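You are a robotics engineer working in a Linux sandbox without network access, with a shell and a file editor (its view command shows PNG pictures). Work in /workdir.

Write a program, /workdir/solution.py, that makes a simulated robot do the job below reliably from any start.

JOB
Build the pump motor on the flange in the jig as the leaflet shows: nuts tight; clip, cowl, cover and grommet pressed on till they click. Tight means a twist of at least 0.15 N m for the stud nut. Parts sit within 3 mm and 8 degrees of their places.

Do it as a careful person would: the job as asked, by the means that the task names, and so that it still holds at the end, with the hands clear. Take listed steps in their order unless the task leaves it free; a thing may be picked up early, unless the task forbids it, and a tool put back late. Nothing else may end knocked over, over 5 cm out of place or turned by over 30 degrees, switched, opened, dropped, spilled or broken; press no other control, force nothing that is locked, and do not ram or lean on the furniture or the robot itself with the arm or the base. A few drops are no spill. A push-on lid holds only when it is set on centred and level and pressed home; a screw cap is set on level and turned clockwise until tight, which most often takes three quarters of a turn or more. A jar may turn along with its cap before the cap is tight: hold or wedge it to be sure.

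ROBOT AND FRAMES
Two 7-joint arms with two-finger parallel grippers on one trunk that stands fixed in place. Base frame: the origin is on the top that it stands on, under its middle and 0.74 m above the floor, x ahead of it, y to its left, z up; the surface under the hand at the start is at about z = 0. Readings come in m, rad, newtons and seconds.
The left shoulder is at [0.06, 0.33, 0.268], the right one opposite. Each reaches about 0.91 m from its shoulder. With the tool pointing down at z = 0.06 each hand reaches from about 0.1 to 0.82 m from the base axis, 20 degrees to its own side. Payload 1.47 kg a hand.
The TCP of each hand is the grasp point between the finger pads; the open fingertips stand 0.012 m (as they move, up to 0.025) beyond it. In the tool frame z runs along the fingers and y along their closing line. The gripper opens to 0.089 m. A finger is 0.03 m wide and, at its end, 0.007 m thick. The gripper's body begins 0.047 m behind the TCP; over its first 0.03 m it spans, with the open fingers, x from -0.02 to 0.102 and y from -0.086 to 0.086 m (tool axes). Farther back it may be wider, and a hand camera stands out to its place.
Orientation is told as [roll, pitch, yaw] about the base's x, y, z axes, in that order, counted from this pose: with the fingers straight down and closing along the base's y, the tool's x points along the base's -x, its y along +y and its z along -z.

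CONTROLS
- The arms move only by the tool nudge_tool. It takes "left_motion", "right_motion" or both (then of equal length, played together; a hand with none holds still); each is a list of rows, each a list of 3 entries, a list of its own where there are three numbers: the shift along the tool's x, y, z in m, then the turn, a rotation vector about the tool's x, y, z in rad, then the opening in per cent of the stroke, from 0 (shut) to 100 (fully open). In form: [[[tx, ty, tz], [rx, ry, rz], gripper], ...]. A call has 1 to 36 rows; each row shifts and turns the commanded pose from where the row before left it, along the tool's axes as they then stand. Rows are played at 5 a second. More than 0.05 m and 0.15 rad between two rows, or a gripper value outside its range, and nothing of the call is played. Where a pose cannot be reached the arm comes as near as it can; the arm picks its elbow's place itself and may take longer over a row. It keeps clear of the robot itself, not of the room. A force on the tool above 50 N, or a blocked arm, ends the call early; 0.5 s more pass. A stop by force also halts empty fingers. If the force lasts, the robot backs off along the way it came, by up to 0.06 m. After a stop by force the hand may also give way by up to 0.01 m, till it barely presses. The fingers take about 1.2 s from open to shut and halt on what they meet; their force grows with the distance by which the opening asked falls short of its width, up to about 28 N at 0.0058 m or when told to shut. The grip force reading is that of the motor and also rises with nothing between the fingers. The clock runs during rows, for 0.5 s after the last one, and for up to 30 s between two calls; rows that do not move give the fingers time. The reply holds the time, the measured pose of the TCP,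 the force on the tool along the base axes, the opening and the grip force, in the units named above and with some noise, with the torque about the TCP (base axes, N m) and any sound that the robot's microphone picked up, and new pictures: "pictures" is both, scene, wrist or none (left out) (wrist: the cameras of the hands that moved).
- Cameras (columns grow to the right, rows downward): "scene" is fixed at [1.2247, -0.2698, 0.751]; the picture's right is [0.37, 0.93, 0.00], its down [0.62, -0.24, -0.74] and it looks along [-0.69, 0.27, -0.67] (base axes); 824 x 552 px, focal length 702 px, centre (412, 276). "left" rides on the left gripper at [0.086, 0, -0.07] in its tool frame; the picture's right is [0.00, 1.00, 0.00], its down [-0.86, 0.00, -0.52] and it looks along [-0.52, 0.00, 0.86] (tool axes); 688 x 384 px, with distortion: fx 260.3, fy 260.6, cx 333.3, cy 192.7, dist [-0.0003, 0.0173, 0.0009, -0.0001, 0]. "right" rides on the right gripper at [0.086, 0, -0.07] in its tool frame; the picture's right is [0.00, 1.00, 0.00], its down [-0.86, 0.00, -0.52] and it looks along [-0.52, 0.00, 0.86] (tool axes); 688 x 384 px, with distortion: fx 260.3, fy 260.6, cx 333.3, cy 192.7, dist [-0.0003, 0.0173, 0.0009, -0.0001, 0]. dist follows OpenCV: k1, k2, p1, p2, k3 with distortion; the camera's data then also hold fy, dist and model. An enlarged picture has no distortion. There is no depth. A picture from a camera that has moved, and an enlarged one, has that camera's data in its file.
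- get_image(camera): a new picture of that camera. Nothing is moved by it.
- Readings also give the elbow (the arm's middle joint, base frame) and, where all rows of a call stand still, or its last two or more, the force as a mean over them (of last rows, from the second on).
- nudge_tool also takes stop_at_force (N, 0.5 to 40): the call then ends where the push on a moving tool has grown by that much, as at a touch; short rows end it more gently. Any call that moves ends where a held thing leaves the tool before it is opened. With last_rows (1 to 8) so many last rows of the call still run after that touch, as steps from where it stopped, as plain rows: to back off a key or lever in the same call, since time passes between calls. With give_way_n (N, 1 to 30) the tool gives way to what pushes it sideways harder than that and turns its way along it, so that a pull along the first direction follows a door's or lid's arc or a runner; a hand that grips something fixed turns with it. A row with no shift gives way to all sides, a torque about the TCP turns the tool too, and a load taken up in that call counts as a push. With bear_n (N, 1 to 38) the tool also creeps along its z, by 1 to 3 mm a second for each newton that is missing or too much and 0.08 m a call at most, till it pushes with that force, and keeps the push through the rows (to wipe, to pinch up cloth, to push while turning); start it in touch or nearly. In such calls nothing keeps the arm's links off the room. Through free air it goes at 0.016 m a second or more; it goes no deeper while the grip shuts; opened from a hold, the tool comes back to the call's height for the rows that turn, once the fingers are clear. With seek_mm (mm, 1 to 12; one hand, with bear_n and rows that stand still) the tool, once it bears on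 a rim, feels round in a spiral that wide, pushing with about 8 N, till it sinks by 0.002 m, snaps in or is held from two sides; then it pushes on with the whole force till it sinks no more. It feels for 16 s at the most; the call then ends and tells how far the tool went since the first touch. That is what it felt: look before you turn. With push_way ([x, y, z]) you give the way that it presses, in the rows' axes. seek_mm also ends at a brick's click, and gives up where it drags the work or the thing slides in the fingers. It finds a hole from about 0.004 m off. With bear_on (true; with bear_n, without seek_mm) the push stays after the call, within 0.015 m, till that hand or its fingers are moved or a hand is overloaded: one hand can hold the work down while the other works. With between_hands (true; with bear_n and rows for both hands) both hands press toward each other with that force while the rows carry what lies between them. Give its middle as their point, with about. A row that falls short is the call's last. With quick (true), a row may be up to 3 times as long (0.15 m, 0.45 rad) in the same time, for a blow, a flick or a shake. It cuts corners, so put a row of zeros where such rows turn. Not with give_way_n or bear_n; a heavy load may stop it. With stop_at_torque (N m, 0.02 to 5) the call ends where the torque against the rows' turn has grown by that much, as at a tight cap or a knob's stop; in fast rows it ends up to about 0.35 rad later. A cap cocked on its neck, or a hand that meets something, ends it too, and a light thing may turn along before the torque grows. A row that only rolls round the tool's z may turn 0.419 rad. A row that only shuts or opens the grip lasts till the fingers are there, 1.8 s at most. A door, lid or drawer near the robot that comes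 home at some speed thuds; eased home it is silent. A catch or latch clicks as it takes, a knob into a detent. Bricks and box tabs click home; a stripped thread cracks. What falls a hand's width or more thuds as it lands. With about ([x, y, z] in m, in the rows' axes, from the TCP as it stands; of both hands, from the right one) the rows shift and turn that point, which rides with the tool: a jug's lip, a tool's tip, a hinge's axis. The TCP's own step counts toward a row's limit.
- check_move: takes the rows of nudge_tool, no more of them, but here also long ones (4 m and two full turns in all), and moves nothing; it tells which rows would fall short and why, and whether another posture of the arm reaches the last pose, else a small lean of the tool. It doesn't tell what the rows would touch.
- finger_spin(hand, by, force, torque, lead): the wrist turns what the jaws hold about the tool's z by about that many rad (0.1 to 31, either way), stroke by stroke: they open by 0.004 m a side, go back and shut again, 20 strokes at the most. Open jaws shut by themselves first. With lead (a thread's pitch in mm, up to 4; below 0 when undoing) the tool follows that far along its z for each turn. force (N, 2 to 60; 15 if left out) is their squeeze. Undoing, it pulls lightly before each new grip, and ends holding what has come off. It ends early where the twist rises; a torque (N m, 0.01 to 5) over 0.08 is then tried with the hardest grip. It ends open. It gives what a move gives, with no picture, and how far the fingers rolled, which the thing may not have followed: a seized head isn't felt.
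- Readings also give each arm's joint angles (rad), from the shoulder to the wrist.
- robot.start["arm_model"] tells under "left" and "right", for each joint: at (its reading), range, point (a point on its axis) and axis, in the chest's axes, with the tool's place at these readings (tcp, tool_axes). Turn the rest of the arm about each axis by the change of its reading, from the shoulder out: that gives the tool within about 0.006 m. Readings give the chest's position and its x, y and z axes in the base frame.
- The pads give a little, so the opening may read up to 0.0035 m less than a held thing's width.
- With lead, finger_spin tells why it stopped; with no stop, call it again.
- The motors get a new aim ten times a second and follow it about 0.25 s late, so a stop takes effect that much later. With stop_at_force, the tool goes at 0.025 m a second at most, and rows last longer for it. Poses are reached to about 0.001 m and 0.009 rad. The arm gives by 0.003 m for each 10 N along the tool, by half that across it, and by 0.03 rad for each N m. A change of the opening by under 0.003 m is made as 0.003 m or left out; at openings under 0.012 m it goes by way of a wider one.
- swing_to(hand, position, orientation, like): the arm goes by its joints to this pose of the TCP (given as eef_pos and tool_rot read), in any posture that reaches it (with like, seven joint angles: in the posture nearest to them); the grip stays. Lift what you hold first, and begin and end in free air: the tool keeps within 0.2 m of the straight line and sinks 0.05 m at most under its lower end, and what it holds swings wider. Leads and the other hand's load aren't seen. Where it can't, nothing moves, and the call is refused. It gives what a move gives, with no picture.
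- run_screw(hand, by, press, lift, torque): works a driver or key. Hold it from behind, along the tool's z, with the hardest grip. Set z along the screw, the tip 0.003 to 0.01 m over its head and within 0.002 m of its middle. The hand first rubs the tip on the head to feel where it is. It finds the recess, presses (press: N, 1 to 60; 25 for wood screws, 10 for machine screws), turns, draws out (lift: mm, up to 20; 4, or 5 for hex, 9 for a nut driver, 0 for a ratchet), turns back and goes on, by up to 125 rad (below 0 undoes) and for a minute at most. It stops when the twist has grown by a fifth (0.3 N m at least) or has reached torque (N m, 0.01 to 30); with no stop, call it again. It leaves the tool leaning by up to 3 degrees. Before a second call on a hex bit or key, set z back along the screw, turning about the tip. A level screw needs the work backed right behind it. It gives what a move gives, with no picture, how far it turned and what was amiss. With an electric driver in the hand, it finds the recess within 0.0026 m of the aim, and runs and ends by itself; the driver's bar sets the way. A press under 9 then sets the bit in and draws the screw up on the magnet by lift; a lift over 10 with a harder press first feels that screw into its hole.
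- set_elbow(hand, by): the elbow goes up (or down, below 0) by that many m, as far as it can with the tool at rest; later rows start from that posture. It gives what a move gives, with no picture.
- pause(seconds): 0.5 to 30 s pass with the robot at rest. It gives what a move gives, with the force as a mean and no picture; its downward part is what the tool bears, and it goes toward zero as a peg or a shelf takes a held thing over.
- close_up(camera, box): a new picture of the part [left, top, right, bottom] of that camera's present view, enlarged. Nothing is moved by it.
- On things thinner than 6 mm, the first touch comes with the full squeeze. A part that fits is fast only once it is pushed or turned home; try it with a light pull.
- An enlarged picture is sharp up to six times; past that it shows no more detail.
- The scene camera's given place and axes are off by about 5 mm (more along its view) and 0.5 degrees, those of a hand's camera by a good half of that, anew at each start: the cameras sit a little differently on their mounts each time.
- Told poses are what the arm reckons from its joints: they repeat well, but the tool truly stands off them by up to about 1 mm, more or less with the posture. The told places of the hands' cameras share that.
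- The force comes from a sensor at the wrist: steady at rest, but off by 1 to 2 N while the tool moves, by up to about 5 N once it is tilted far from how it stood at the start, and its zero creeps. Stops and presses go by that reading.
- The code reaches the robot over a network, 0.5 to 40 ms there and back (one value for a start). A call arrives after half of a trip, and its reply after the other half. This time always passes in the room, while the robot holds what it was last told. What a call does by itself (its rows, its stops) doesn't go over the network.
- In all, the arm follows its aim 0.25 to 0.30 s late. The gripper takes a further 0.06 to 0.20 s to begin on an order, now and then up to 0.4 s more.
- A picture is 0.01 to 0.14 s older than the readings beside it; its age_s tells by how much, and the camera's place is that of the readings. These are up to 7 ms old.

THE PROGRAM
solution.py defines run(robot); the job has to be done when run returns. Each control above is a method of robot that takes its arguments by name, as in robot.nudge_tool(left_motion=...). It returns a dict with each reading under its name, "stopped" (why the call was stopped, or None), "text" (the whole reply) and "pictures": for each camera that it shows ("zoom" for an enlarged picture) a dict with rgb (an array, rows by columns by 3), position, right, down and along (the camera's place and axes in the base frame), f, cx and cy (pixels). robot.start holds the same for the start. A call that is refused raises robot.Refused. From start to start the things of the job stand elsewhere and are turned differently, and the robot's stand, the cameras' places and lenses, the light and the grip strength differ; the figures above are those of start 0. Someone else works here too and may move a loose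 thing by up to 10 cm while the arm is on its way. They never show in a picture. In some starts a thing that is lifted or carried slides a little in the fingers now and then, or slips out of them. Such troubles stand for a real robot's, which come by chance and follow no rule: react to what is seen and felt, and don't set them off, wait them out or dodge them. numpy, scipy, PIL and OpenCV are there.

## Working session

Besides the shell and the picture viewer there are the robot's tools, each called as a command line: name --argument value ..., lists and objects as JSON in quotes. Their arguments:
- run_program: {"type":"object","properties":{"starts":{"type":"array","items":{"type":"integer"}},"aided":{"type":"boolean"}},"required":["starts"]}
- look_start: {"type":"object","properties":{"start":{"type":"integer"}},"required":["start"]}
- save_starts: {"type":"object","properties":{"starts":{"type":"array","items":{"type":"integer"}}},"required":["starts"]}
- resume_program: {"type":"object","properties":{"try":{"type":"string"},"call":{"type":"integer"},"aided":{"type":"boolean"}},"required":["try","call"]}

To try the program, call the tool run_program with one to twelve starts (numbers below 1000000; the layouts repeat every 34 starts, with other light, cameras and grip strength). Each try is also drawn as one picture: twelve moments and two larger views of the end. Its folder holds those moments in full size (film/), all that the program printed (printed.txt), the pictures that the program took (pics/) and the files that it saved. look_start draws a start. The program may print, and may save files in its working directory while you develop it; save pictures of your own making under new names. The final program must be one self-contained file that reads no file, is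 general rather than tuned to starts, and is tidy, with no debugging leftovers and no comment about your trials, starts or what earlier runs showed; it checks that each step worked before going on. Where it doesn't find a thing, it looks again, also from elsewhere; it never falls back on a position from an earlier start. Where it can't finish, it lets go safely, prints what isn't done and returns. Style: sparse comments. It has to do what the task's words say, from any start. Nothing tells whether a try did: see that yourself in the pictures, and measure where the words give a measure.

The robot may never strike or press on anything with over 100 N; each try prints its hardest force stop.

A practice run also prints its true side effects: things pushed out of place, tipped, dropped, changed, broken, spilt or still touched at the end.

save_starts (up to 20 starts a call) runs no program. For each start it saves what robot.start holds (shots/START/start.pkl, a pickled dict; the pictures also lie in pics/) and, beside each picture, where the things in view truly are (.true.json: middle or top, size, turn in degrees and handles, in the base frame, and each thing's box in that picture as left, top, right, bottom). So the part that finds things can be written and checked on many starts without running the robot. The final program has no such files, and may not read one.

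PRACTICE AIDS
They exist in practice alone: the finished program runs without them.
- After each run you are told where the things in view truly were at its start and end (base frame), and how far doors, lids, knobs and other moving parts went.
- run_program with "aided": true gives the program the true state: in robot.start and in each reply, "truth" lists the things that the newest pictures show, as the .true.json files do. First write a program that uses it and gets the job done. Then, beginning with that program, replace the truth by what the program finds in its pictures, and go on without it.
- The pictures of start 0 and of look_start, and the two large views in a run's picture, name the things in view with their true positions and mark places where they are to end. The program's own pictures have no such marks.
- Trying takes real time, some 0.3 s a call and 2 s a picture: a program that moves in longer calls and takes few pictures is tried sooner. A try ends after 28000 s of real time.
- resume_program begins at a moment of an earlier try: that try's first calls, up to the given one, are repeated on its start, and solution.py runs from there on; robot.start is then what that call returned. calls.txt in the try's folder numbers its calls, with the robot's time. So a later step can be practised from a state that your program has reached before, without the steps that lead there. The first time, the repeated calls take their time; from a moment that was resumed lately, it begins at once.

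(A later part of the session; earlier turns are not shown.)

run_program --starts '[120,121,122,123,124,125,126,127,128,129,130,133]' --aided false

```text
start 120: the program ran to its end; ended at 8171 s after 1327 calls; force stops 0; side effects: none; picture: runs/051_start120/film.png
truly, at the start (base frame, m): motor bearing middle [0.616, -0.134, 0.004], turned -23.0 degrees; motor stator middle [0.271, 0.076, 0.03], turned 4.0 degrees; motor rotor middle [0.536, 0.201, 0.066], turned -138.0 degrees; motor bearing middle [0.39, 0.11, 0.004], turned 98.0 degrees; bearing spacer middle [0.367, 0.194, 0.004], turned -28.0 degrees; rear shield middle [0.735, 0.259, 0.01], turned -170.0 degrees; dust seal middle [0.472, -0.111, 0.004], turned 99.0 degrees; motor fan middle [0.875, 0.085, 0.006], turned 71.0 degrees; motor capacitor middle [0.185, 0.036, 0.019], turned 7.0 degrees; connector block middle [0.513, 0.14, 0.018], turned 32.0 degrees; stud nut middle [0.41, -0.094, 0.007], turned 117.0 degrees; stud nut middle [0.304, -0.068, 0.007], turned 105.0 degrees; stud nut middle [0.606, 0.069, 0.007], turned -147.0 degrees; fan clip middle [0.464, -0.054, 0.006], turned -41.0 degrees; motor cowl middle [0.696, 0.026, 0.023], turned 70.0 degrees; box cover middle [0.683, -0.127, 0.013], turned -18.0 degrees
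truly, at the end (base frame, m): motor bearing middle [0.5, 0.051, 0.1], turned 1.0 degrees; motor stator middle [0.5, 0.031, 0.072], turned 1.0 degrees; motor rotor middle [0.5, 0.051, 0.078], turned -172.0 degrees; motor bearing middle [0.5, 0.051, 0.046], turned 128.0 degrees; bearing spacer middle [0.5, 0.051, 0.108], turned -44.0 degrees; rear shield middle [0.501, 0.063, 0.109], turned -1.0 degrees; dust seal middle [0.472, -0.111, 0.004], turned 99.0 degrees; motor fan middle [0.875, 0.085, 0.006], turned 71.0 degrees; motor capacitor middle [0.185, 0.036, 0.019], turned 7.0 degrees; connector block middle [0.513, 0.14, 0.018], turned 32.0 degrees; stud nut middle [0.455, 0.051, 0.123], turned -175.0 degrees; stud nut middle [0.304, -0.068, 0.007], turned 105.0 degrees; stud nut middle [0.547, 0.05, 0.114], turned -148.0 degrees; fan clip middle [0.464, -0.054, 0.006], turned -41.0 degrees; motor cowl middle [0.696, 0.026, 0.023], turned 70.0 degrees; box cover middle [0.683, -0.127, 0.013], turned -18.0 degrees
Setback at the spacer: the spacer is not where it was.
Setback at the second nut: the nut is not home.
Setback at the second nut: the nut is not home.
Setback at the second nut: the nut is not home.
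Setback at the second nut: the nut is not home.
Setback at the second nut: the nut is not home.
Setback at the second nut: the nut is not home.
Setback at the second nut: the nut is not home.
Setback at the second nut: the nut is not home.
Setback at the second nut: the nut is not home.
Setback at the second nut: the nut is not home.
Setback at the second nut: the nut is not home.
Setback at the second nut: the nut is not home.
Setback at the second nut: the nut is not home.
Setback at the second nut: the nut is not home.
Stopped: the nut is not home. Not done: second nut, tightening of the first nut, third nut, seal, fan, clip, cowl, connector, capacitor, cover, grommet.

start 121: the program ran to its end; ended at 1090 s after 752 calls; force stops 1, the hardest at 76 N; side effects: none; picture: runs/051_start121/film.png
truly, at the start (base frame, m): motor bearing middle [0.54, -0.151, 0.004], turned -101.0 degrees; motor stator middle [0.127, 0.15, 0.03], turned 26.0 degrees; motor rotor middle [0.472, -0.172, 0.066], turned -172.0 degrees; motor bearing middle [0.145, -0.092, 0.004], turned 158.0 degrees; bearing spacer middle [0.429, -0.083, 0.004], turned 96.0 degrees; rear shield middle [0.67, 0.162, 0.01], turned 159.0 degrees; dust seal middle [0.37, 0.092, 0.004], turned -153.0 degrees; motor fan middle [0.431, 0.155, 0.006], turned 1.0 degrees; motor capacitor middle [0.217, -0.115, 0.019], turned 92.0 degrees; connector block middle [0.332, -0.086, 0.018], turned -76.0 degrees; stud nut middle [0.573, -0.1, 0.007], turned 172.0 degrees; stud nut middle [0.39, -0.04, 0.007], turned -141.0 degrees; stud nut middle [0.355, -0.191, 0.007], turned 64.0 degrees; fan clip middle [0.574, 0.235, 0.006], turned -30.0 degrees; motor cowl middle [0.745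, 0.01, 0.023], turned -76.0 degrees; box cover middle [0.649, -0.005, 0.013], turned 97.0 degrees
truly, at the end (base frame, m): motor bearing middle [0.5, 0.049, 0.046], turned -116.0 degrees; motor stator middle [0.499, 0.03, 0.072], turned 0.0 degrees; motor rotor middle [0.4, 0.206, 0.017], turned -148.0 degrees; motor bearing middle [0.412, 0.188, 0.016], turned -148.0 degrees; bearing spacer middle [0.499, 0.049, 0.054], turned 147.0 degrees; rear shield middle [0.67, 0.162, 0.01], turned 159.0 degrees; dust seal middle [0.37, 0.092, 0.004], turned -153.0 degrees; motor fan middle [0.431, 0.156, 0.006], turned 1.0 degrees; motor capacitor middle [0.217, -0.115, 0.019], turned 92.0 degrees; connector block middle [0.332, -0.086, 0.018], turned -76.0 degrees; stud nut middle [0.573, -0.1, 0.007], turned 172.0 degrees; stud nut middle [0.39, -0.04, 0.007], turned -141.0 degrees; stud nut middle [0.355, -0.191, 0.007], turned 64.0 degrees; fan clip middle [0.574, 0.235, 0.006], turned -30.0 degrees; motor cowl middle [0.745, 0.01, 0.023], turned -76.0 degrees; box cover middle [0.649, -0.005, 0.013], turned 97.0 degrees
Setback at the upper bearing: the bearing is not where it was.
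Setback at the spacer: the left arm met something on its way.
Setback at the spacer: the spacer is not home.
Stopped: the spacer is nowhere to be seen. Not done: spacer, shield, first nut, second nut, tightening of the first nut, third nut, seal, fan, clip, cowl, connector, capacitor, cover, grommet.

start 122: the program ran to its end; ended at 1386 s after 806 calls; force stops 0; side effects: none; picture: runs/051_start122/film.png
truly, at the start (base frame, m): motor bearing middle [0.378, 0.042, 0.004], turned 112.0 degrees; motor stator middle [0.273, 0.181, 0.03], turned -96.0 degrees; motor rotor middle [0.108, 0.163, 0.066], turned -25.0 degrees; motor bearing middle [0.455, 0.145, 0.004], turned -176.0 degrees; bearing spacer middle [0.188, 0.133, 0.004], turned 38.0 degrees; rear shield middle [0.713, 0.13, 0.01], turned -4.0 degrees; dust seal middle [0.31, 0.007, 0.004], turned -141.0 degrees; motor fan middle [0.586, 0.179, 0.006], turned -162.0 degrees; motor capacitor middle [0.378, 0.11, 0.019], turned 43.0 degrees; connector block middle [0.486, -0.098, 0.018], turned 173.0 degrees; stud nut middle [0.177, 0.091, 0.007], turned -75.0 degrees; stud nut middle [0.365, -0.129, 0.007], turned -23.0 degrees; stud nut middle [0.704, -0.002, 0.007], turned -8.0 degrees; fan clip middle [0.744, 0.028, 0.006], turned -134.0 degrees; motor cowl middle [0.554, -0.164, 0.023], turned -41.0 degrees; box cover middle [0.603, -0.068, 0.013], turned -95.0 degrees
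truly, at the end (base frame, m): motor bearing middle [0.5, 0.05, 0.1], turned 128.0 degrees; motor stator middle [0.499, 0.031, 0.072], turned -1.0 degrees; motor bearing middle [0.5, 0.05, 0.046], turned 139.0 degrees; rear shield middle [0.5, 0.062, 0.106], turned 0.0 degrees; dust seal middle [0.499, 0.05, 0.12], turned 177.0 degrees; motor fan middle [0.5, 0.05, 0.13], turned 168.0 degrees; motor capacitor middle [0.489, -0.005, 0.082], turned 11.0 degrees; connector block middle [0.511, -0.005, 0.081], turned 179.0 degrees; stud nut middle [0.5, 0.096, 0.115], turned -73.0 degrees; stud nut middle [0.454, 0.05, 0.115], turned -64.0 degrees; stud nut middle [0.546, 0.05, 0.115], turned 33.0 degrees; fan clip middle [0.5, 0.05, 0.143], turned -104.0 degrees; motor cowl middle [0.5, 0.05, 0.131], turned 18.0 degrees; box cover middle [0.499, -0.005, 0.099], turned -1.0 degrees; cable grommet middle [0.499, -0.005, 0.114], turned -13.0 degrees; pump motor leaflet middle [0.577, 0.327, 0.133], turned 0.0 degrees
Setback at the rotor: the rotor has shifted in the fingers.
Setback at the shield: the shield slipped out of the left hand.
Setback at the shield: the shield slipped out of the left hand.
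The pump motor is built.

start 123: the program ran to its end; ended at 1340 s after 765 calls; force stops 0; side effects: none; picture: runs/051_start123/film.png
truly, at the start (base frame, m): motor bearing middle [0.55, 0.114, 0.004], turned -87.0 degrees; motor stator middle [0.826, -0.09, 0.03], turned -93.0 degrees; motor rotor middle [0.581, -0.007, 0.066], turned -48.0 degrees; motor bearing middle [0.351, 0.051, 0.004], turned -88.0 degrees; bearing spacer middle [0.488, 0.009, 0.004], turned -8.0 degrees; rear shield middle [0.208, -0.173, 0.01], turned 14.0 degrees; dust seal middle [0.657, -0.107, 0.004], turned 49.0 degrees; motor fan middle [0.267, -0.028, 0.006], turned 130.0 degrees; motor capacitor middle [0.673, 0.029, 0.019], turned -84.0 degrees; connector block middle [0.612, -0.082, 0.018], turned 20.0 degrees; stud nut middle [0.162, -0.01, 0.007], turned 95.0 degrees; stud nut middle [0.455, 0.146, 0.007], turned 5.0 degrees; stud nut middle [0.342, -0.145, 0.007], turned -73.0 degrees; fan clip middle [0.345, -0.197, 0.006], turned 66.0 degrees; box cover middle [0.402, 0.074, 0.013], turned 100.0 degrees; cable grommet middle [0.113, -0.05, 0.008], turned -36.0 degrees
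truly, at the end (base frame, m): motor bearing middle [0.4, -0.05, 0.1], turned -41.0 degrees; motor stator middle [0.4, -0.031, 0.072], turned -180.0 degrees; motor rotor middle [0.4, -0.05, 0.078], turned -62.0 degrees; motor bearing middle [0.4, -0.05, 0.046], turned -132.0 degrees; bearing spacer middle [0.4, -0.05, 0.108], turned -8.0 degrees; rear shield middle [0.4, -0.063, 0.106], turned -180.0 degrees; dust seal middle [0.4, -0.051, 0.12], turned 62.0 degrees; motor capacitor middle [0.408, 0.004, 0.082], turned -67.0 degrees; connector block middle [0.387, 0.005, 0.081], turned 180.0 degrees; stud nut middle [0.399, -0.096, 0.115], turned 54.0 degrees; stud nut middle [0.445, -0.05, 0.115], turned -126.0 degrees; stud nut middle [0.353, -0.05, 0.115], turned 24.0 degrees; fan clip middle [0.4, -0.05, 0.143], turned 37.0 degrees; motor cowl middle [0.4, -0.05, 0.131], turned -50.0 degrees; box cover middle [0.399, 0.004, 0.099], turned 180.0 degrees; cable grommet middle [0.399, 0.004, 0.114], turned -141.0 degrees
Setback at the cover: the left hand is stopped on its way.
The pump motor is built.

start 124: the program ran to its end; ended at 1368 s after 798 calls; force stops 0; side effects: none; picture: runs/051_start124/film.png
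truly, at the start (base frame, m): motor bearing middle [0.733, -0.102, 0.004], turned 117.0 degrees; motor stator middle [0.624, -0.177, 0.03], turned -8.0 degrees; motor rotor middle [0.472, -0.192, 0.066], turned -80.0 degrees; motor bearing middle [0.54, 0.16, 0.004], turned 135.0 degrees; bearing spacer middle [0.426, 0.039, 0.004], turned -175.0 degrees; rear shield middle [0.193, -0.169, 0.01], turned -27.0 degrees; dust seal middle [0.416, 0.089, 0.004], turned 47.0 degrees; motor fan middle [0.353, 0.101, 0.006], turned 141.0 degrees; motor capacitor middle [0.574, 0.053, 0.019], turned 155.0 degrees; connector block middle [0.672, -0.27, 0.018], turned 133.0 degrees; stud nut middle [0.13, 0.142, 0.007], turned 61.0 degrees; stud nut middle [0.534, -0.056, 0.007], turned 90.0 degrees; stud nut middle [0.383, -0.189, 0.007], turned 16.0 degrees; fan clip middle [0.18, -0.004, 0.006], turned -128.0 degrees; motor cowl middle [0.321, 0.203, 0.023], turned 38.0 degrees; box cover middle [0.051, -0.201, 0.013], turned 128.0 degrees
truly, at the end (base frame, m): motor bearing middle [0.4, -0.05, 0.1], turned 57.0 degrees; motor stator middle [0.4, -0.031, 0.072], turned 180.0 degrees; motor rotor middle [0.4, -0.05, 0.078], turned -50.0 degrees; motor bearing middle [0.4, -0.05, 0.046], turned 123.0 degrees; bearing spacer middle [0.4, -0.05, 0.108], turned -174.0 degrees; rear shield middle [0.399, -0.063, 0.106], turned 179.0 degrees; dust seal middle [0.4, -0.05, 0.12], turned 59.0 degrees; motor fan middle [0.4, -0.05, 0.13], turned 111.0 degrees; motor capacitor middle [0.41, 0.005, 0.082], turned -177.0 degrees; connector block middle [0.388, 0.004, 0.081], turned 179.0 degrees; stud nut middle [0.399, -0.096, 0.115], turned 61.0 degrees; stud nut middle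 [0.446, -0.051, 0.115], turned -40.0 degrees; stud nut middle [0.354, -0.05, 0.115], turned 56.0 degrees; motor cowl middle [0.4, -0.05, 0.131], turned 37.0 degrees; box cover middle [0.4, 0.005, 0.099], turned 179.0 degrees; cable grommet middle [0.4, 0.005, 0.114], turned 176.0 degrees
Setback at the lower bearing: the bearing slipped out of the right hand.
Setback at the first nut: the nut slipped out of the left hand.
The pump motor is built.

start 125: the program ran to its end; ended at 1389 s after 820 calls; force stops 0; side effects: none; picture: runs/051_start125/film.png
truly, at the start (base frame, m): motor bearing middle [0.062, -0.07, 0.004], turned -100.0 degrees; motor stator middle [0.271, 0.16, 0.03], turned 27.0 degrees; motor rotor middle [0.261, -0.115, 0.066], turned -151.0 degrees; motor bearing middle [0.31, -0.013, 0.004], turned -140.0 degrees; bearing spacer middle [0.405, -0.074, 0.004], turned -30.0 degrees; rear shield middle [0.848, -0.066, 0.01], turned -80.0 degrees; dust seal middle [0.412, 0.119, 0.004], turned 97.0 degrees; motor fan middle [0.523, -0.091, 0.006], turned 141.0 degrees; motor capacitor middle [0.237, 0.029, 0.019], turned 135.0 degrees; connector block middle [0.371, -0.11, 0.018], turned 84.0 degrees; stud nut middle [0.765, -0.024, 0.007], turned 62.0 degrees; stud nut middle [0.508, 0.148, 0.007], turned 90.0 degrees; stud nut middle [0.454, 0.147, 0.007], turned 10.0 degrees; fan clip middle [0.634, 0.139, 0.006], turned 160.0 degrees; motor cowl middle [0.701, 0.129, 0.023], turned -20.0 degrees; box cover middle [0.825, 0.189, 0.013], turned 17.0 degrees
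truly, at the end (base frame, m): motor stator middle [0.5, 0.031, 0.072], turned 0.0 degrees; motor rotor middle [0.5, 0.05, 0.078], turned 134.0 degrees; motor bearing middle [0.5, 0.05, 0.046], turned -95.0 degrees; bearing spacer middle [0.5, 0.05, 0.108], turned -44.0 degrees; rear shield middle [0.5, 0.063, 0.106], turned 1.0 degrees; dust seal middle [0.5, 0.051, 0.12], turned 83.0 degrees; motor fan middle [0.5, 0.05, 0.13], turned 155.0 degrees; motor capacitor middle [0.491, -0.004, 0.082], turned 103.0 degrees; connector block middle [0.512, -0.004, 0.081], turned -180.0 degrees; stud nut middle [0.5, 0.096, 0.115], turned 34.0 degrees; stud nut middle [0.546, 0.05, 0.115], turned 106.0 degrees; stud nut middle [0.454, 0.05, 0.115], turned -132.0 degrees; fan clip middle [0.5, 0.05, 0.143], turned 160.0 degrees; motor cowl middle [0.5, 0.05, 0.131], turned -65.0 degrees; box cover middle [0.5, -0.004, 0.099], turned 1.0 degrees; cable grommet middle [0.5, -0.004, 0.114], turned -128.0 degrees
Setback at the upper bearing: the fingers missed the bearing.
The pump motor is built.

start 126: the program ran to its end; ended at 1344 s after 762 calls; force stops 0; side effects: none; picture: runs/051_start126/film.png
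truly, at the start (base frame, m): motor bearing middle [0.483, -0.139, 0.004], turned -42.0 degrees; motor stator middle [0.258, 0.112, 0.03], turned 2.0 degrees; motor rotor middle [0.358, 0.12, 0.066], turned 27.0 degrees; motor bearing middle [0.426, -0.092, 0.004], turned -116.0 degrees; bearing spacer middle [0.633, -0.01, 0.004], turned -15.0 degrees; rear shield middle [0.495, 0.163, 0.011], turned -176.0 degrees; dust seal middle [0.459, -0.035, 0.004], turned 28.0 degrees; motor fan middle [0.826, 0.04, 0.006], turned 80.0 degrees; motor capacitor middle [0.318, -0.005, 0.019], turned -41.0 degrees; connector block middle [0.244, -0.05, 0.018], turned 159.0 degrees; stud nut middle [0.251, 0.223, 0.007], turned -175.0 degrees; stud nut middle [0.172, 0.045, 0.007], turned 165.0 degrees; stud nut middle [0.614, 0.099, 0.007], turned -153.0 degrees; fan clip middle [0.601, 0.19, 0.006], turned 57.0 degrees; motor cowl middle [0.734, 0.05, 0.023], turned 168.0 degrees; box cover middle [0.74, -0.106, 0.013], turned 136.0 degrees
truly, at the end (base frame, m): motor bearing middle [0.5, 0.05, 0.1], turned -58.0 degrees; motor stator middle [0.5, 0.032, 0.072], turned 0.0 degrees; motor rotor middle [0.5, 0.05, 0.078], turned -3.0 degrees; motor bearing middle [0.5, 0.051, 0.046], turned -131.0 degrees; bearing spacer middle [0.5, 0.05, 0.108], turned -16.0 degrees; rear shield middle [0.5, 0.063, 0.106], turned 0.0 degrees; dust seal middle [0.5, 0.05, 0.12], turned 14.0 degrees; motor fan middle [0.5, 0.05, 0.13], turned 110.0 degrees; motor capacitor middle [0.491, -0.004, 0.082], turned -23.0 degrees; connector block middle [0.512, -0.004, 0.081], turned 0.0 degrees; stud nut middle [0.454, 0.05, 0.115], turned 150.0 degrees; stud nut middle [0.5, 0.096, 0.115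], turned 151.0 degrees; stud nut middle [0.546, 0.051, 0.115], turned -154.0 degrees; fan clip middle [0.5, 0.05, 0.143], turned 57.0 degrees; motor cowl middle [0.5, 0.051, 0.131], turned -162.0 degrees; box cover middle [0.5, -0.004, 0.099], turned -180.0 degrees
Setback at the seal: the seal has shifted in the fingers.
The pump motor is built.

start 127: the program ran to its end; ended at 1272 s after 736 calls; force stops 0; side effects: none; picture: runs/051_start127/film.png
truly, at the start (base frame, m): motor bearing middle [0.5, 0.126, 0.004], turned -68.0 degrees; motor stator middle [0.612, 0.237, 0.03], turned 139.0 degrees; motor rotor middle [0.541, 0.307, 0.066], turned -13.0 degrees; motor bearing middle [0.684, 0.473, 0.004], turned -61.0 degrees; bearing spacer middle [0.258, 0.18, 0.004], turned -133.0 degrees; rear shield middle [0.248, -0.033, 0.01], turned 135.0 degrees; dust seal middle [0.279, 0.405, 0.004], turned 178.0 degrees; motor fan middle [0.187, 0.213, 0.006], turned -147.0 degrees; motor capacitor middle [0.459, 0.299, 0.019], turned -33.0 degrees; connector block middle [0.439, 0.456, 0.018], turned 149.0 degrees; stud nut middle [0.45, -0.038, 0.007], turned -71.0 degrees; stud nut middle [0.311, 0.264, 0.007], turned -58.0 degrees; stud nut middle [0.555, 0.053, 0.007], turned 99.0 degrees; fan clip middle [0.29, 0.146, 0.006], turned 141.0 degrees; motor cowl middle [0.092, -0.089, 0.023], turned 40.0 degrees; box cover middle [0.117, 0.077, 0.013], turned 0.0 degrees
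truly, at the end (base frame, m): motor bearing middle [0.389, 0.106, 0.046], turned -99.0 degrees; motor stator middle [0.375, 0.12, 0.072], turned -135.0 degrees; motor rotor middle [0.389, 0.106, 0.078], turned -74.0 degrees; motor bearing middle [0.389, 0.106, 0.1], turned -91.0 degrees; bearing spacer middle [0.389, 0.106, 0.108], turned -149.0 degrees; rear shield middle [0.397, 0.097, 0.106], turned -136.0 degrees; dust seal middle [0.389, 0.105, 0.12], turned -151.0 degrees; motor capacitor middle [0.356, 0.152, 0.082], turned -67.0 degrees; connector block middle [0.342, 0.137, 0.081], turned -136.0 degrees; stud nut middle [0.356, 0.074, 0.115], turned 44.0 degrees; stud nut middle [0.421, 0.073, 0.115], turned -160.0 degrees; stud nut middle [0.421, 0.138, 0.114], turned 7.0 degrees; fan clip middle [0.389, 0.106, 0.143], turned 142.0 degrees; motor cowl middle [0.389, 0.106, 0.131], turned 54.0 degrees; box cover middle [0.35, 0.145, 0.099], turned 45.0 degrees; cable grommet middle [0.35, 0.145, 0.114], turned -152.0 degrees
The pump motor is built.

start 128: the program ran to its end; ended at 1475 s after 855 calls; force stops 0; side effects: none; picture: runs/051_start128/film.png
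truly, at the start (base frame, m): motor bearing middle [0.434, -0.219, 0.004], turned -148.0 degrees; motor stator middle [0.152, 0.111, 0.03], turned 88.0 degrees; motor rotor middle [0.091, -0.157, 0.066], turned 39.0 degrees; motor bearing middle [0.028, 0.096, 0.004], turned -129.0 degrees; bearing spacer middle [0.26, -0.127, 0.004], turned -148.0 degrees; rear shield middle [0.591, 0.046, 0.01], turned 179.0 degrees; dust seal middle [0.405, -0.068, 0.004], turned -135.0 degrees; motor fan middle [0.367, -0.172, 0.006], turned 103.0 degrees; motor capacitor middle [0.193, -0.039, 0.019], turned 57.0 degrees; connector block middle [0.306, -0.048, 0.018], turned -34.0 degrees; stud nut middle [0.497, -0.074, 0.007], turned -58.0 degrees; stud nut middle [0.62, 0.118, 0.007], turned -85.0 degrees; stud nut middle [0.624, -0.062, 0.007], turned 36.0 degrees; fan clip middle [0.484, 0.088, 0.006], turned -177.0 degrees; motor cowl middle [0.711, -0.005, 0.023], turned -12.0 degrees; box cover middle [0.781, 0.117, 0.013], turned -152.0 degrees
truly, at the end (base frame, m): motor bearing middle [0.4, 0.05, 0.046], turned -93.0 degrees; motor stator middle [0.4, 0.031, 0.072], turned -1.0 degrees; rear shield middle [0.4, 0.062, 0.106], turned 0.0 degrees; dust seal middle [0.4, 0.05, 0.12], turned -137.0 degrees; motor fan middle [0.4, 0.05, 0.13], turned 88.0 degrees; stud nut middle [0.446, 0.05, 0.115], turned -13.0 degrees; stud nut middle [0.354, 0.05, 0.115], turned -59.0 degrees; stud nut middle [0.4, 0.096, 0.115], turned 76.0 degrees; fan clip middle [0.4, 0.05, 0.143], turned -148.0 degrees; motor cowl middle [0.4, 0.05, 0.131], turned 49.0 degrees; box cover middle [0.399, -0.005, 0.099], turned 180.0 degrees; cable grommet middle [0.399, -0.005, 0.114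], turned 137.0 degrees; pump motor leaflet middle [0.461, 0.366, 0.133], turned 4.0 degrees; motor flange middle [0.4, 0.05, 0.079], turned 0.0 degrees
Setback at the lower bearing: the bearing is not where it was.
Setback at the stator: the stator has shifted in the fingers.
Setback at the cover: the cover slipped out of the left hand.
The pump motor is built.

start 129: the program ran to its end; ended at 1359 s after 810 calls; force stops 0; side effects: none; picture: runs/051_start129/film.png
truly, at the start (base frame, m): motor bearing middle [0.476, -0.116, 0.004], turned -35.0 degrees; motor stator middle [0.277, 0.041, 0.03], turned -59.0 degrees; motor rotor middle [0.223, -0.077, 0.066], turned -160.0 degrees; motor bearing middle [0.331, -0.314, 0.004], turned 78.0 degrees; bearing spacer middle [0.085, -0.17, 0.004], turned 24.0 degrees; rear shield middle [0.653, -0.277, 0.01], turned -174.0 degrees; dust seal middle [0.418, -0.042, 0.004], turned 34.0 degrees; motor fan middle [0.52, -0.363, 0.006], turned -27.0 degrees; motor capacitor middle [0.162, -0.06, 0.019], turned 6.0 degrees; connector block middle [0.148, 0.081, 0.018], turned -143.0 degrees; stud nut middle [0.374, -0.285, 0.007], turned -51.0 degrees; stud nut middle [0.279, -0.198, 0.007], turned -136.0 degrees; stud nut middle [0.156, -0.156, 0.007], turned 171.0 degrees; fan clip middle [0.301, -0.26, 0.006], turned 32.0 degrees; motor cowl middle [0.59, -0.406, 0.023], turned -141.0 degrees; box cover middle [0.79, -0.358, 0.013], turned 171.0 degrees
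truly, at the end (base frame, m): motor bearing middle [0.389, -0.176, 0.046], turned -5.0 degrees; motor stator middle [0.375, -0.19, 0.072], turned -45.0 degrees; motor bearing middle [0.389, -0.176, 0.1], turned 63.0 degrees; rear shield middle [0.398, -0.167, 0.106], turned -44.0 degrees; dust seal middle [0.389, -0.176, 0.12], turned 3.0 degrees; motor fan middle [0.389, -0.177, 0.13], turned 19.0 degrees; stud nut middle [0.421, -0.208, 0.115], turned 30.0 degrees; stud nut middle [0.356, -0.143, 0.115], turned 87.0 degrees; stud nut middle [0.421, -0.143, 0.115], turned -145.0 degrees; fan clip middle [0.389, -0.176, 0.143], turned 47.0 degrees; motor cowl middle [0.389, -0.176, 0.131], turned -112.0 degrees; box cover middle [0.351, -0.215, 0.099], turned 135.0 degrees; cable grommet middle [0.351, -0.215, 0.114], turned 37.0 degrees; pump motor leaflet middle [0.57, 0.078, 0.133], turned -47.0 degrees
Setback at the rotor: the rotor slipped out of the right hand.
Setback at the cowl: the cowl has shifted in the fingers.
The pump motor is built.

start 130: the program ran to its end; ended at 807 s after 592 calls; force stops 0; side effects: none; picture: runs/051_start130/film.png
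truly, at the start (base frame, m): motor bearing middle [0.381, 0.078, 0.004], turned -108.0 degrees; motor stator middle [0.26, 0.143, 0.03], turned 118.0 degrees; motor rotor middle [0.315, 0.007, 0.066], turned -69.0 degrees; motor bearing middle [0.3, -0.05, 0.004], turned 36.0 degrees; bearing spacer middle [0.412, -0.181, 0.004], turned -99.0 degrees; rear shield middle [0.843, 0.245, 0.01], turned -159.0 degrees; dust seal middle [0.219, 0.023, 0.004], turned 172.0 degrees; motor fan middle [0.653, 0.08, 0.006], turned -149.0 degrees; motor capacitor middle [0.102, 0.119, 0.019], turned 7.0 degrees; connector block middle [0.184, 0.259, 0.018], turned 30.0 degrees; stud nut middle [0.373, -0.082, 0.007], turned 44.0 degrees; stud nut middle [0.39, 0.197, 0.007], turned 78.0 degrees; stud nut middle [0.741, -0.028, 0.007], turned 176.0 degrees; fan clip middle [0.698, -0.054, 0.006], turned -13.0 degrees; motor cowl middle [0.459, 0.173, 0.023], turned -161.0 degrees; box cover middle [0.636, 0.165, 0.013], turned 0.0 degrees
truly, at the end (base frame, m): motor bearing middle [0.5, 0.051, 0.046], turned -62.0 degrees; motor stator middle [0.499, 0.031, 0.072], turned 0.0 degrees; motor rotor middle [0.55, -0.138, 0.017], turned 176.0 degrees; motor bearing middle [0.552, -0.115, 0.016], turned 176.0 degrees; bearing spacer middle [0.498, 0.05, 0.054], turned -43.0 degrees; rear shield middle [0.843, 0.245, 0.01], turned -159.0 degrees; dust seal middle [0.219, 0.023, 0.004], turned 172.0 degrees; motor fan middle [0.653, 0.08, 0.006], turned -149.0 degrees; motor capacitor middle [0.102, 0.119, 0.019], turned 7.0 degrees; connector block middle [0.184, 0.259, 0.018], turned 30.0 degrees; stud nut middle [0.373, -0.082, 0.007], turned 44.0 degrees; stud nut middle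 [0.39, 0.197, 0.007], turned 78.0 degrees; stud nut middle [0.741, -0.028, 0.007], turned 176.0 degrees; fan clip middle [0.698, -0.054, 0.006], turned -13.0 degrees; motor cowl middle [0.459, 0.173, 0.023], turned -161.0 degrees; box cover middle [0.636, 0.165, 0.013], turned 0.0 degrees
Setback at the spacer: the right arm met something on its way.
Setback at the spacer: the spacer is not home.
Stopped: the spacer is nowhere to be seen. Not done: spacer, shield, first nut, second nut, tightening of the first nut, third nut, seal, fan, clip, cowl, connector, capacitor, cover, grommet.

start 133: the program ran to its end; ended at 1338 s after 769 calls; force stops 0; side effects: none; picture: runs/051_start133/film.png
truly, at the start (base frame, m): motor bearing middle [0.592, 0.062, 0.004], turned 59.0 degrees; motor stator middle [0.227, 0.067, 0.03], turned -3.0 degrees; motor rotor middle [0.291, 0.181, 0.066], turned -130.0 degrees; motor bearing middle [0.662, 0.03, 0.004], turned -153.0 degrees; bearing spacer middle [0.273, 0.242, 0.004], turned 31.0 degrees; rear shield middle [0.917, 0.188, 0.01], turned -175.0 degrees; dust seal middle [0.433, -0.175, 0.004], turned -72.0 degrees; motor fan middle [0.728, 0.121, 0.006], turned 117.0 degrees; motor capacitor middle [0.307, -0.093, 0.019], turned 17.0 degrees; connector block middle [0.067, 0.215, 0.018], turned -11.0 degrees; stud nut middle [0.588, 0.129, 0.007], turned 62.0 degrees; stud nut middle [0.393, -0.007, 0.007], turned -6.0 degrees; stud nut middle [0.572, -0.117, 0.007], turned 140.0 degrees; fan clip middle [0.425, -0.095, 0.006], turned 0.0 degrees; motor cowl middle [0.65, -0.083, 0.023], turned -14.0 degrees; box cover middle [0.742, 0.034, 0.013], turned -160.0 degrees
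truly, at the end (base frame, m): motor bearing middle [0.5, 0.05, 0.046], turned 104.0 degrees; motor stator middle [0.5, 0.03, 0.072], turned 0.0 degrees; motor rotor middle [0.5, 0.05, 0.078], turned 155.0 degrees; motor bearing middle [0.5, 0.05, 0.1], turned -168.0 degrees; bearing spacer middle [0.5, 0.05, 0.108], turned 31.0 degrees; rear shield middle [0.5, 0.062, 0.106], turned -1.0 degrees; dust seal middle [0.5, 0.05, 0.12], turned -26.0 degrees; motor fan middle [0.5, 0.05, 0.13], turned 57.0 degrees; motor capacitor middle [0.491, -0.005, 0.082], turned -86.0 degrees; stud nut middle [0.546, 0.05, 0.115], turned 64.0 degrees; stud nut middle [0.454, 0.05, 0.115], turned -76.0 degrees; stud nut middle [0.5, 0.096, 0.115], turned 123.0 degrees; fan clip middle [0.5, 0.05, 0.143], turned 15.0 degrees; motor cowl middle [0.5, 0.05, 0.131], turned 31.0 degrees; box cover middle [0.5, -0.005, 0.099], turned 180.0 degrees; cable grommet middle [0.5, -0.005, 0.114], turned -139.0 degrees
The pump motor is built.
```

View /workdir/runs/051_start130/film.png

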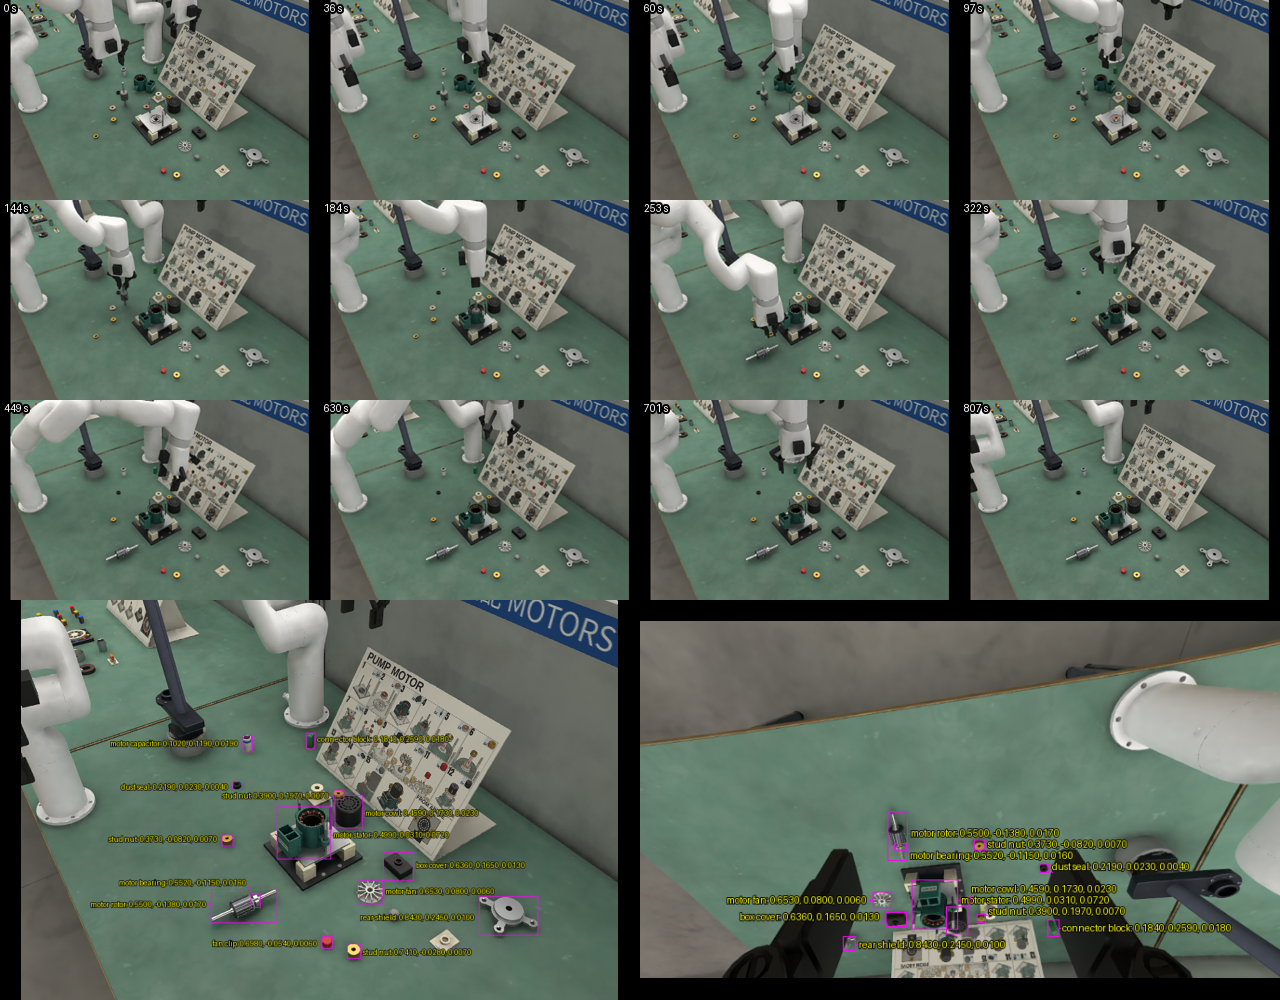

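```bash
cd /workdir; ls runs/051_start130; ls runs/051_start130/pics | wc -l; head -c 1500 runs/051_start130/calls.txt; echo; cat src/50_hand.py
```

```text
calls.txt
film
film.png
pics
printed.txt
solution.py
494
1 0.1 s close_up
2 0.1 s close_up
3 0.1 s close_up
4 3.8 s swing_to
5 5.3 s swing_to
6 5.3 s close_up
7 5.3 s close_up
8 7.6 s swing_to
9 7.6 s close_up
10 7.6 s close_up
11 9.9 s swing_to
12 9.9 s close_up
13 9.9 s close_up
14 12.2 s swing_to
15 12.2 s close_up
16 12.2 s close_up
17 15.7 s swing_to
18 18.4 s swing_to
19 18.4 s close_up
20 18.4 s close_up
21 21.4 s swing_to
22 21.4 s close_up
23 21.4 s close_up
24 23.7 s swing_to
25 23.8 s close_up
26 23.8 s close_up
27 26.1 s swing_to
28 26.1 s close_up
29 26.1 s close_up
30 27.6 s close_up
31 30.6 s close_up
32 30.8 s close_up
33 30.9 s close_up
34 31.1 s close_up
35 31.3 s close_up
36 31.4 s close_up
37 31.6 s close_up
38 31.8 s close_up
39 32.3 s close_up
40 32.5 s close_up
41 32.6 s close_up
42 32.9 s close_up
43 33.0 s close_up
44 33.2 s close_up
45 33.4 s close_up
46 33.6 s close_up
47 33.7 s close_up
48 33.9 s close_up
49 34.1 s close_up
50 34.3 s close_up
51 35.8 s swing_to
52 35.8 s close_up
53 37.0 s close_up
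54 37.3 s close_up
55 37.5 s close_up
56 37.7 s close_up
57 37.9 s close_up
58 38.2 s close_up
59 38.5 s close_up
60 38.6 s close_up
61 41.4 s swing_to
62 41.4 s close_up
63 42.1 s close_up
64 42.3 s close_up
65 45.1 s swing_to
66 45.1 s close_up
67 45.7 s close_up
68 46.1 s close_up
69 49.0 s nudge_tool
70 50.5 s swing_to
71 50.5 s close_up
72 52.1 s nudge_tool
73 52.1 s close_up
74 53.0 s nudge_tool
75 54.1 s nudge_tool
76 55.3 s nudge_tool
77 55.3 s close_up
78 56.7 s nudge_tool
79 57.5 s nudge_tool
80 57.5
# ---------------------------------------------------------------- moving a hand

STROKE = 0.0888
RELEASE = 0.0045


class Trouble(Exception):
    """A step did not work."""


def gap(balls, things):
    """For each set of balls, its least distance from the things, up to 0.05 m."""
    least = np.full(len(balls), 0.05)
    for thing in things:
        near = norm(balls[..., :3] - thing.middle) - balls[..., 3] < thing.size + 0.05
        if near.any():
            np.minimum.at(least, np.nonzero(near)[0], thing.distance(balls[near][:, :3]) - balls[near][:, 3])
    return least


def apart(balls, others):
    return (norm(balls[..., :, None, :3] - others[..., None, :, :3]) - balls[..., :, None, 3] - others[..., None, :, 3]).min((-1, -2))


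def placed(balls, poses):
    centres = balls[:, :3] @ poses[:, :3, :3].transpose(0, 2, 1) + poses[:, None, :3, 3]
    return np.concatenate([centres, np.broadcast_to(balls[:, 3:], (*centres.shape[:2], 1))], -1)


def hull_balls(thing):
    """A few balls that hold a thing, in its own frame."""
    radius, height = thing.shape.radius, thing.shape.height
    if radius < 0.02:
        return grid((0,), (0,), np.linspace(0.8 * radius, height, int(height / radius) + 2), (radius,))
    around = np.arange(12) * np.pi / 6
    ring = np.c_[np.cos(around), np.sin(around)] * (radius - 0.006)
    return np.array([(*xy, z, 0.008) for xy in [*ring, *ring[::2] / 2] for z in (0.006, height - 0.006)])


def line(start, goal, step=0.04):
    swing = turn_vector(start[:3, :3].T @ goal[:3, :3])
    way = goal[:3, 3] - start[:3, 3]
    count = int(np.ceil(max(norm(way) / step, norm(swing) / 0.14, 1)))
    return [frame(start[:3, 3] + way * share, start[:3, :3] @ turn(swing * share)) for share in np.arange(1, count + 1) / count]


class Hand:
    def __init__(self, cell, side):
        self.cell, self.robot, self.side = cell, cell.robot, side
        self.arm = Arm(self.robot.start, side)
        picture = self.robot.start["pictures"][side]
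        self.mount, self.camera = Mount(picture), inverse(self.pose) @ picture_pose(picture)
        self.aim, self.asked, self.tare = self.pose, STROKE, np.zeros(6)
        self.held = self.hold = self.width = self.supposed = None
        self.calibrated, self.shunned, self.failed = False, [], []

    def reading(self, name):
        return np.array(self.cell.readings[f"{self.side}_{name}"])

    @property
    def pose(self):
        return frame(self.reading("eef_pos"), Rotation.from_euler("xyz", self.reading("tool_rot")).as_matrix() @ DOWN)

    @property
    def joints(self):
        return self.reading("joint angles")

    @property
    def opening(self):
        return float(self.reading("opening"))

    @property
    def load(self):
        """Force and torque on the tool, counted from the last zero."""
        return np.r_[self.reading("ft_force"), self.reading("wrist_torque")] - self.tare

    @property
    def other(self):
        return next(hand for hand in self.cell.hands if hand is not self)

    def balls(self, berth=0.0):
        """The balls of the arm and the gripper; those beyond the shoulder are made wider by the berth."""
        joints = self.joints if self.supposed is None else self.supposed
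        balls = np.vstack([self.arm.bulk(joints)[0], placed(rough_balls(self.opening), self.arm.poses(joints))[0]])
        balls[:, 3] += berth
        balls[np.nonzero(self.arm.links < 3)[0], 3] -= berth
        return balls

    def heed(self, reply):
        self.cell.readings = reply
        log(self, reply)  # DEV
        self.cell.listen(reply)
        if self.held:
            self.held.pose = self.pose @ self.hold
            if self.opening < max(0.4 * self.width, self.asked + 0.0008) or "left the tool" in (reply["stopped"] or ""):
                part, self.held, self.aim = self.held, None, self.pose
                self.cell.forget(part)
                self.grip(self.width + RELEASE)
                raise Trouble(f"the {part.name} slipped out of the {self.side} hand")
        return reply["stopped"] or ("out of reach" if "out of reach" in reply["text"] else None)

    def play(self, poses, opening=None, **options):
        """Goes through the poses; tells why it stopped, if it did."""
        self.asked = self.asked if opening is None else float(np.clip(opening, 0, STROKE))
        for begin in range(0, len(poses), 36):
            aims = [self.aim, *poses[begin:begin + 36]]
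            steps = [inverse(before) @ after for before, after in zip(aims, aims[1:])]
            rows = [[step[:3, 3].tolist(), turn_vector(step[:3, :3]).tolist(), 100 * self.asked / STROKE] for step in steps]
            rows = sabotage(self, rows, options)  # DEV
            reply = self.robot.nudge_tool(**{f"{self.side}_motion": rows}, **options)
            self.aim = aims[-1]
            if stopped := self.heed(reply):
                self.aim = self.pose
                return stopped
        return None

    def move(self, *poses, step=0.04, **options):
        """Straight moves from free air, counted from where the hand truly is."""
        if norm(self.aim[:3, 3] - self.pose[:3, 3]) > 0.0006:
            self.aim = self.pose
        stopped = self.play([pose for ends in zip([self.aim, *poses], poses) for pose in line(*ends, step)], **options)
        if stopped == "out of reach":
            self.shunned.append(self.joints)
        if stopped:
            raise Trouble(f"the {self.side} hand is stopped on its way")

    def rise(self, by, step=0.03):
        self.play(line(self.aim, shifted(self.aim, by * UP), step))

    def grip(self, opening):
        if abs(opening - self.asked) > 0.0005 or abs(opening - self.opening) > 0.003:
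            self.play([self.aim], opening)

    def zero(self):
        self.tare = self.tare + self.load

    def touch(self, pose, force, step=0.002):
        """Moves towards the pose till it meets something; tells whether it did."""
        self.zero()
        return bool(self.play(line(self.aim, pose, step), stop_at_force=force))

    def press(self, force, floor, steady=False):
        """Pushes down ever harder, giving way to all sides, till it bears the force, has sunk to the floor or hears a click."""
        give, place, heard, stalled = self.arm.give(self.joints), self.pose[:3, 3], len(self.cell.sounds), 0
        for _ in range(40):
            push, twist = self.load[:3], self.load[5]
            stalled += push[2] > force - 1.5
            easy = steady or norm(push[:2]) < 1 + 0.1 * force and abs(twist) < 0.04
            if stalled > (1 if easy else 3) or self.pose[2, 3] < floor or self.cell.clicked(heard):
                break
            way = give @ (push - min(max(push[2], 0) + 7, force) * UP) + 0.6 * steady * (place - self.pose[:3, 3]) * (1, 1, 0)
            way[2] = max(way[2], floor - self.pose[2, 3] - 0.004)
            if self.play([frame(self.aim[:3, 3] + way, turn(np.clip(0.08 * twist, -0.02, 0.02) * UP) @ self.aim[:3, :3])]):
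                break

    def ease(self):
        """Takes the push off."""
        if norm(self.aim[:3, 3] - self.pose[:3, 3]) > 0.0016:
            self.play(line(self.aim, frame(self.pose[:3, 3], self.aim[:3, :3]), 0.008))

    def seek(self, force):
        """Bears on a rim and feels round for the way down."""
        if not self.play([self.aim] * 2, bear_n=force, seek_mm=2, push_way=(-self.aim[2, :3]).tolist()):
            self.aim = shifted(self.pose, -self.arm.give(self.joints) @ self.load[:3])
            self.ease()

    def spin(self, by, torque, lead):
        """Screws with the fingers; tells how far they rolled and whether the torque was reached."""
        reply = self.robot.finger_spin(hand=self.side, by=by, force=15, torque=torque, lead=lead)
        stopped = self.heed(reply) or ""
        self.aim, self.asked = self.pose, self.opening
        return sum(map(float, re.findall(r"rolled: ([-\d.]+)", reply["text"]))), "twist" in stopped

    def gaps(self, joints, opening=None, fingers=True):
        """For each posture, how near the arm, the gripper and its load come to things, the robot and the clutter."""
        arm, links = self.arm.bulk(joints), self.arm.links
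        balls = rough_balls(max(self.opening, self.asked) if opening is None else opening)
        if fingers and self.held:
            balls = np.vstack([balls, placed(hull_balls(self.held), self.hold[None])[0]])
        whole = placed(balls, self.arm.poses(joints))
        tool, limbs = whole[:, fingers | (balls[:, 2] < -0.075)], arm[:, links > 2]
        things = self.cell.everything() + self.cell.doubts
        robot = np.c_[apart(np.hstack([limbs, whole]), self.other.balls(0.012)), apart(whole, arm[:, links < 3])]
        bottom = (np.hstack([limbs, tool]) @ (0, 0, 1, -1)).min(1)
        shunned = [np.abs(np.atleast_2d(joints) - posture)[:, :6].max(1) / 4 - 0.025 for posture in self.shunned]
        return np.c_[gap(tool, things), gap(limbs, things), gap(arm[:, links == 2], things) + 0.015, robot - 0.008 * (not fingers),
                     bottom + 0.01 - self.cell.clutter * fingers, np.min([np.ones(len(arm)), *shunned], 0)]

    def room(self, joints, opening=None, fingers=True):
        behind = ~self.cell.before_wall(self.arm.poses(joints)[:, :3, 3])
        return self.gaps(joints, opening, fingers).min(1) - behind

    def passable(self, start, goal, ends):
        """Whether the straight way between two postures is free; near the ends it may be as tight as they are."""
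        path = np.linspace(start, goal, int(np.abs(goal - start).max() / 0.025) + 3)
        slopes = np.array([0.06, 0.02, 0.02, 0.03, 0.03, 0.06, 0.02])
        needed = np.min([gaps - 0.003 + np.outer(np.abs(path - end)[:, :6].max(1), slopes) for end, gaps in ends], 0)
        return all((self.gaps(path[::every]) > np.minimum(needed[::every], 0.022)).all() for every in (8, 1))

    def raised(self, joints, by):
        for inward in (0, 0.4, 0.9):
            pose = self.arm.poses(joints)[0]
            way = UP - inward * unit((pose[:3, 3] - self.arm.shoulder) * (1, 1, 0))
            found, good = self.arm.solve(shifted(pose, by * way)[None], joints)
            if good[0] and np.abs(found[0] - joints).max() < 1.2:
                return found[0]
        return joints

    def route(self, goal):
        """Postures by which the goal is reached without touching anything."""
        start = self.joints
        ends = [(end, self.gaps(end)[0]) for end in (start, goal)]
        if self.passable(start, goal, ends):
            return [goal]
        sides = [[[end]] + [[end, over] for over in (self.raised(end, by) for by in (0.05, 0.11, 0.18, 0.27))
                            if over is not end and self.passable(end, over, ends)] for end in (start, goal)]
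        for i, j in sorted(np.ndindex(*map(len, sides)), key=sum)[1:]:
            if self.passable(sides[0][i][-1], sides[1][j][-1], ends):
                return sides[0][i][1:] + sides[1][j][::-1]
        chance = self.cell.chance
        for attempt in range(900):
            early, late = paths = [side[int(len(side) * chance.random() ** 2)] for side in sides]
            share = chance.random(7) if attempt < 60 or attempt % 3 == 2 else attempt % 3
            via = early[-1] + (late[-1] - early[-1]) * share
            via += chance.normal(0, 0.1 + 0.3 * chance.random(), 7) * (1, 1, 0.7, 1, 0.6, 0.6, 1)
            via[1] -= 0.4 * chance.random() * (attempt < 60 or attempt % 3 == 2)
            awkward = self.arm.slack(via) < 0.15 or via[1] < -1.1 or via[5] < 0.4 or self.arm.poses(via)[0, 2, 2] > -0.4
            if awkward or self.room(via)[0] < 0.012:
                continue
            reached = [self.passable(path[-1], via, ends) for path in paths]
            if all(reached):
                return self.shortened([*early, via, *late[::-1]], ends)
            for side, path, good in zip(sides, paths, reached):
                side += [[*path, via]] * good
        self.shunned.append(goal)
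        raise Trouble(f"the {self.side} arm finds no free way")

    def shortened(self, path, ends):
        """The path without its first posture, and without those that can be passed by."""
        if len(path) < 2:
            return []
        farthest = next(i for i in range(len(path) - 1, 0, -1) if i == 1 or self.passable(path[0], path[i], ends))
        return [path[farthest], *self.shortened(path[farthest:], ends)]

    def swing(self, goal, splits=3):
        """Goes straight to a posture, in halves where the tool would bow out or the robot refuses; tells whether the arm took it."""
        start = self.joints
        path = self.arm.poses(np.linspace(start, goal, 9))
        bow = norm(path[:, :3, 3] - np.linspace(path[0, :3, 3], path[-1, :3, 3], 9)).max()
        if bow < 0.12 or not splits:
            angles = Rotation.from_matrix(path[-1, :3, :3] @ DOWN).as_euler("xyz")
            with suppress(self.robot.Refused):
                _n[0] += 1  # DEV
                reply = self.robot.swing_to(hand=self.side, position=path[-1, :3, 3].tolist(),
                                            orientation=angles.tolist(), like=goal.tolist())
                _n[0] -= 1  # DEV
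                self.aim = path[-1]
                if self.heed(reply):
                    self.aim = self.pose
                    self.shunned.append(self.joints)
                    raise Trouble(f"the {self.side} arm met something on its way")
                if np.abs(self.joints - goal).max() > 0.4: say("astray", self.joints - goal, goal, loud=True)  # DEV
                return norm(self.arm.bulk(self.joints) - self.arm.bulk(goal)).max() < 0.045
            say("refused", goal)  # DEV
        if not splits:
            self.shunned.append(goal)
            raise Trouble(f"the {self.side} arm cannot swing there")
        return self.swing((start + goal) / 2, splits - 1) and self.swing(goal, splits - 1)

    def travel(self, goal):
        """Goes to a posture; where the arm takes another than was asked, the way is planned anew."""
        for _ in range(4):
            if np.abs(goal - self.joints).max() < 0.004 or all(map(self.swing, self.route(goal))):
                return
        self.shunned.append(goal)
        raise Trouble(f"the {self.side} arm does not take the posture asked")

    def postures(self, poses, elbow=0.0):
        """For each pose a posture with the elbow swivelled so far, or else otherwise, and whether there is any."""
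        poses = np.array(poses)
        joints, good = self.arm.solve(poses, self.arm.guess(poses, elbow))
        close = norm(poses[:, :2, 3] - self.arm.shoulder[:2]) < 0.18
        for swivel in (0.5, -0.5, 1.2, -1.2):
            again = ~good & (close | (np.abs(joints[:, 6]) > 2.9) & (abs(swivel) < 1))
            if again.any():
                joints[again], good[again] = self.arm.solve(poses[again], self.arm.guess(poses[again], swivel))
        return joints, good
```

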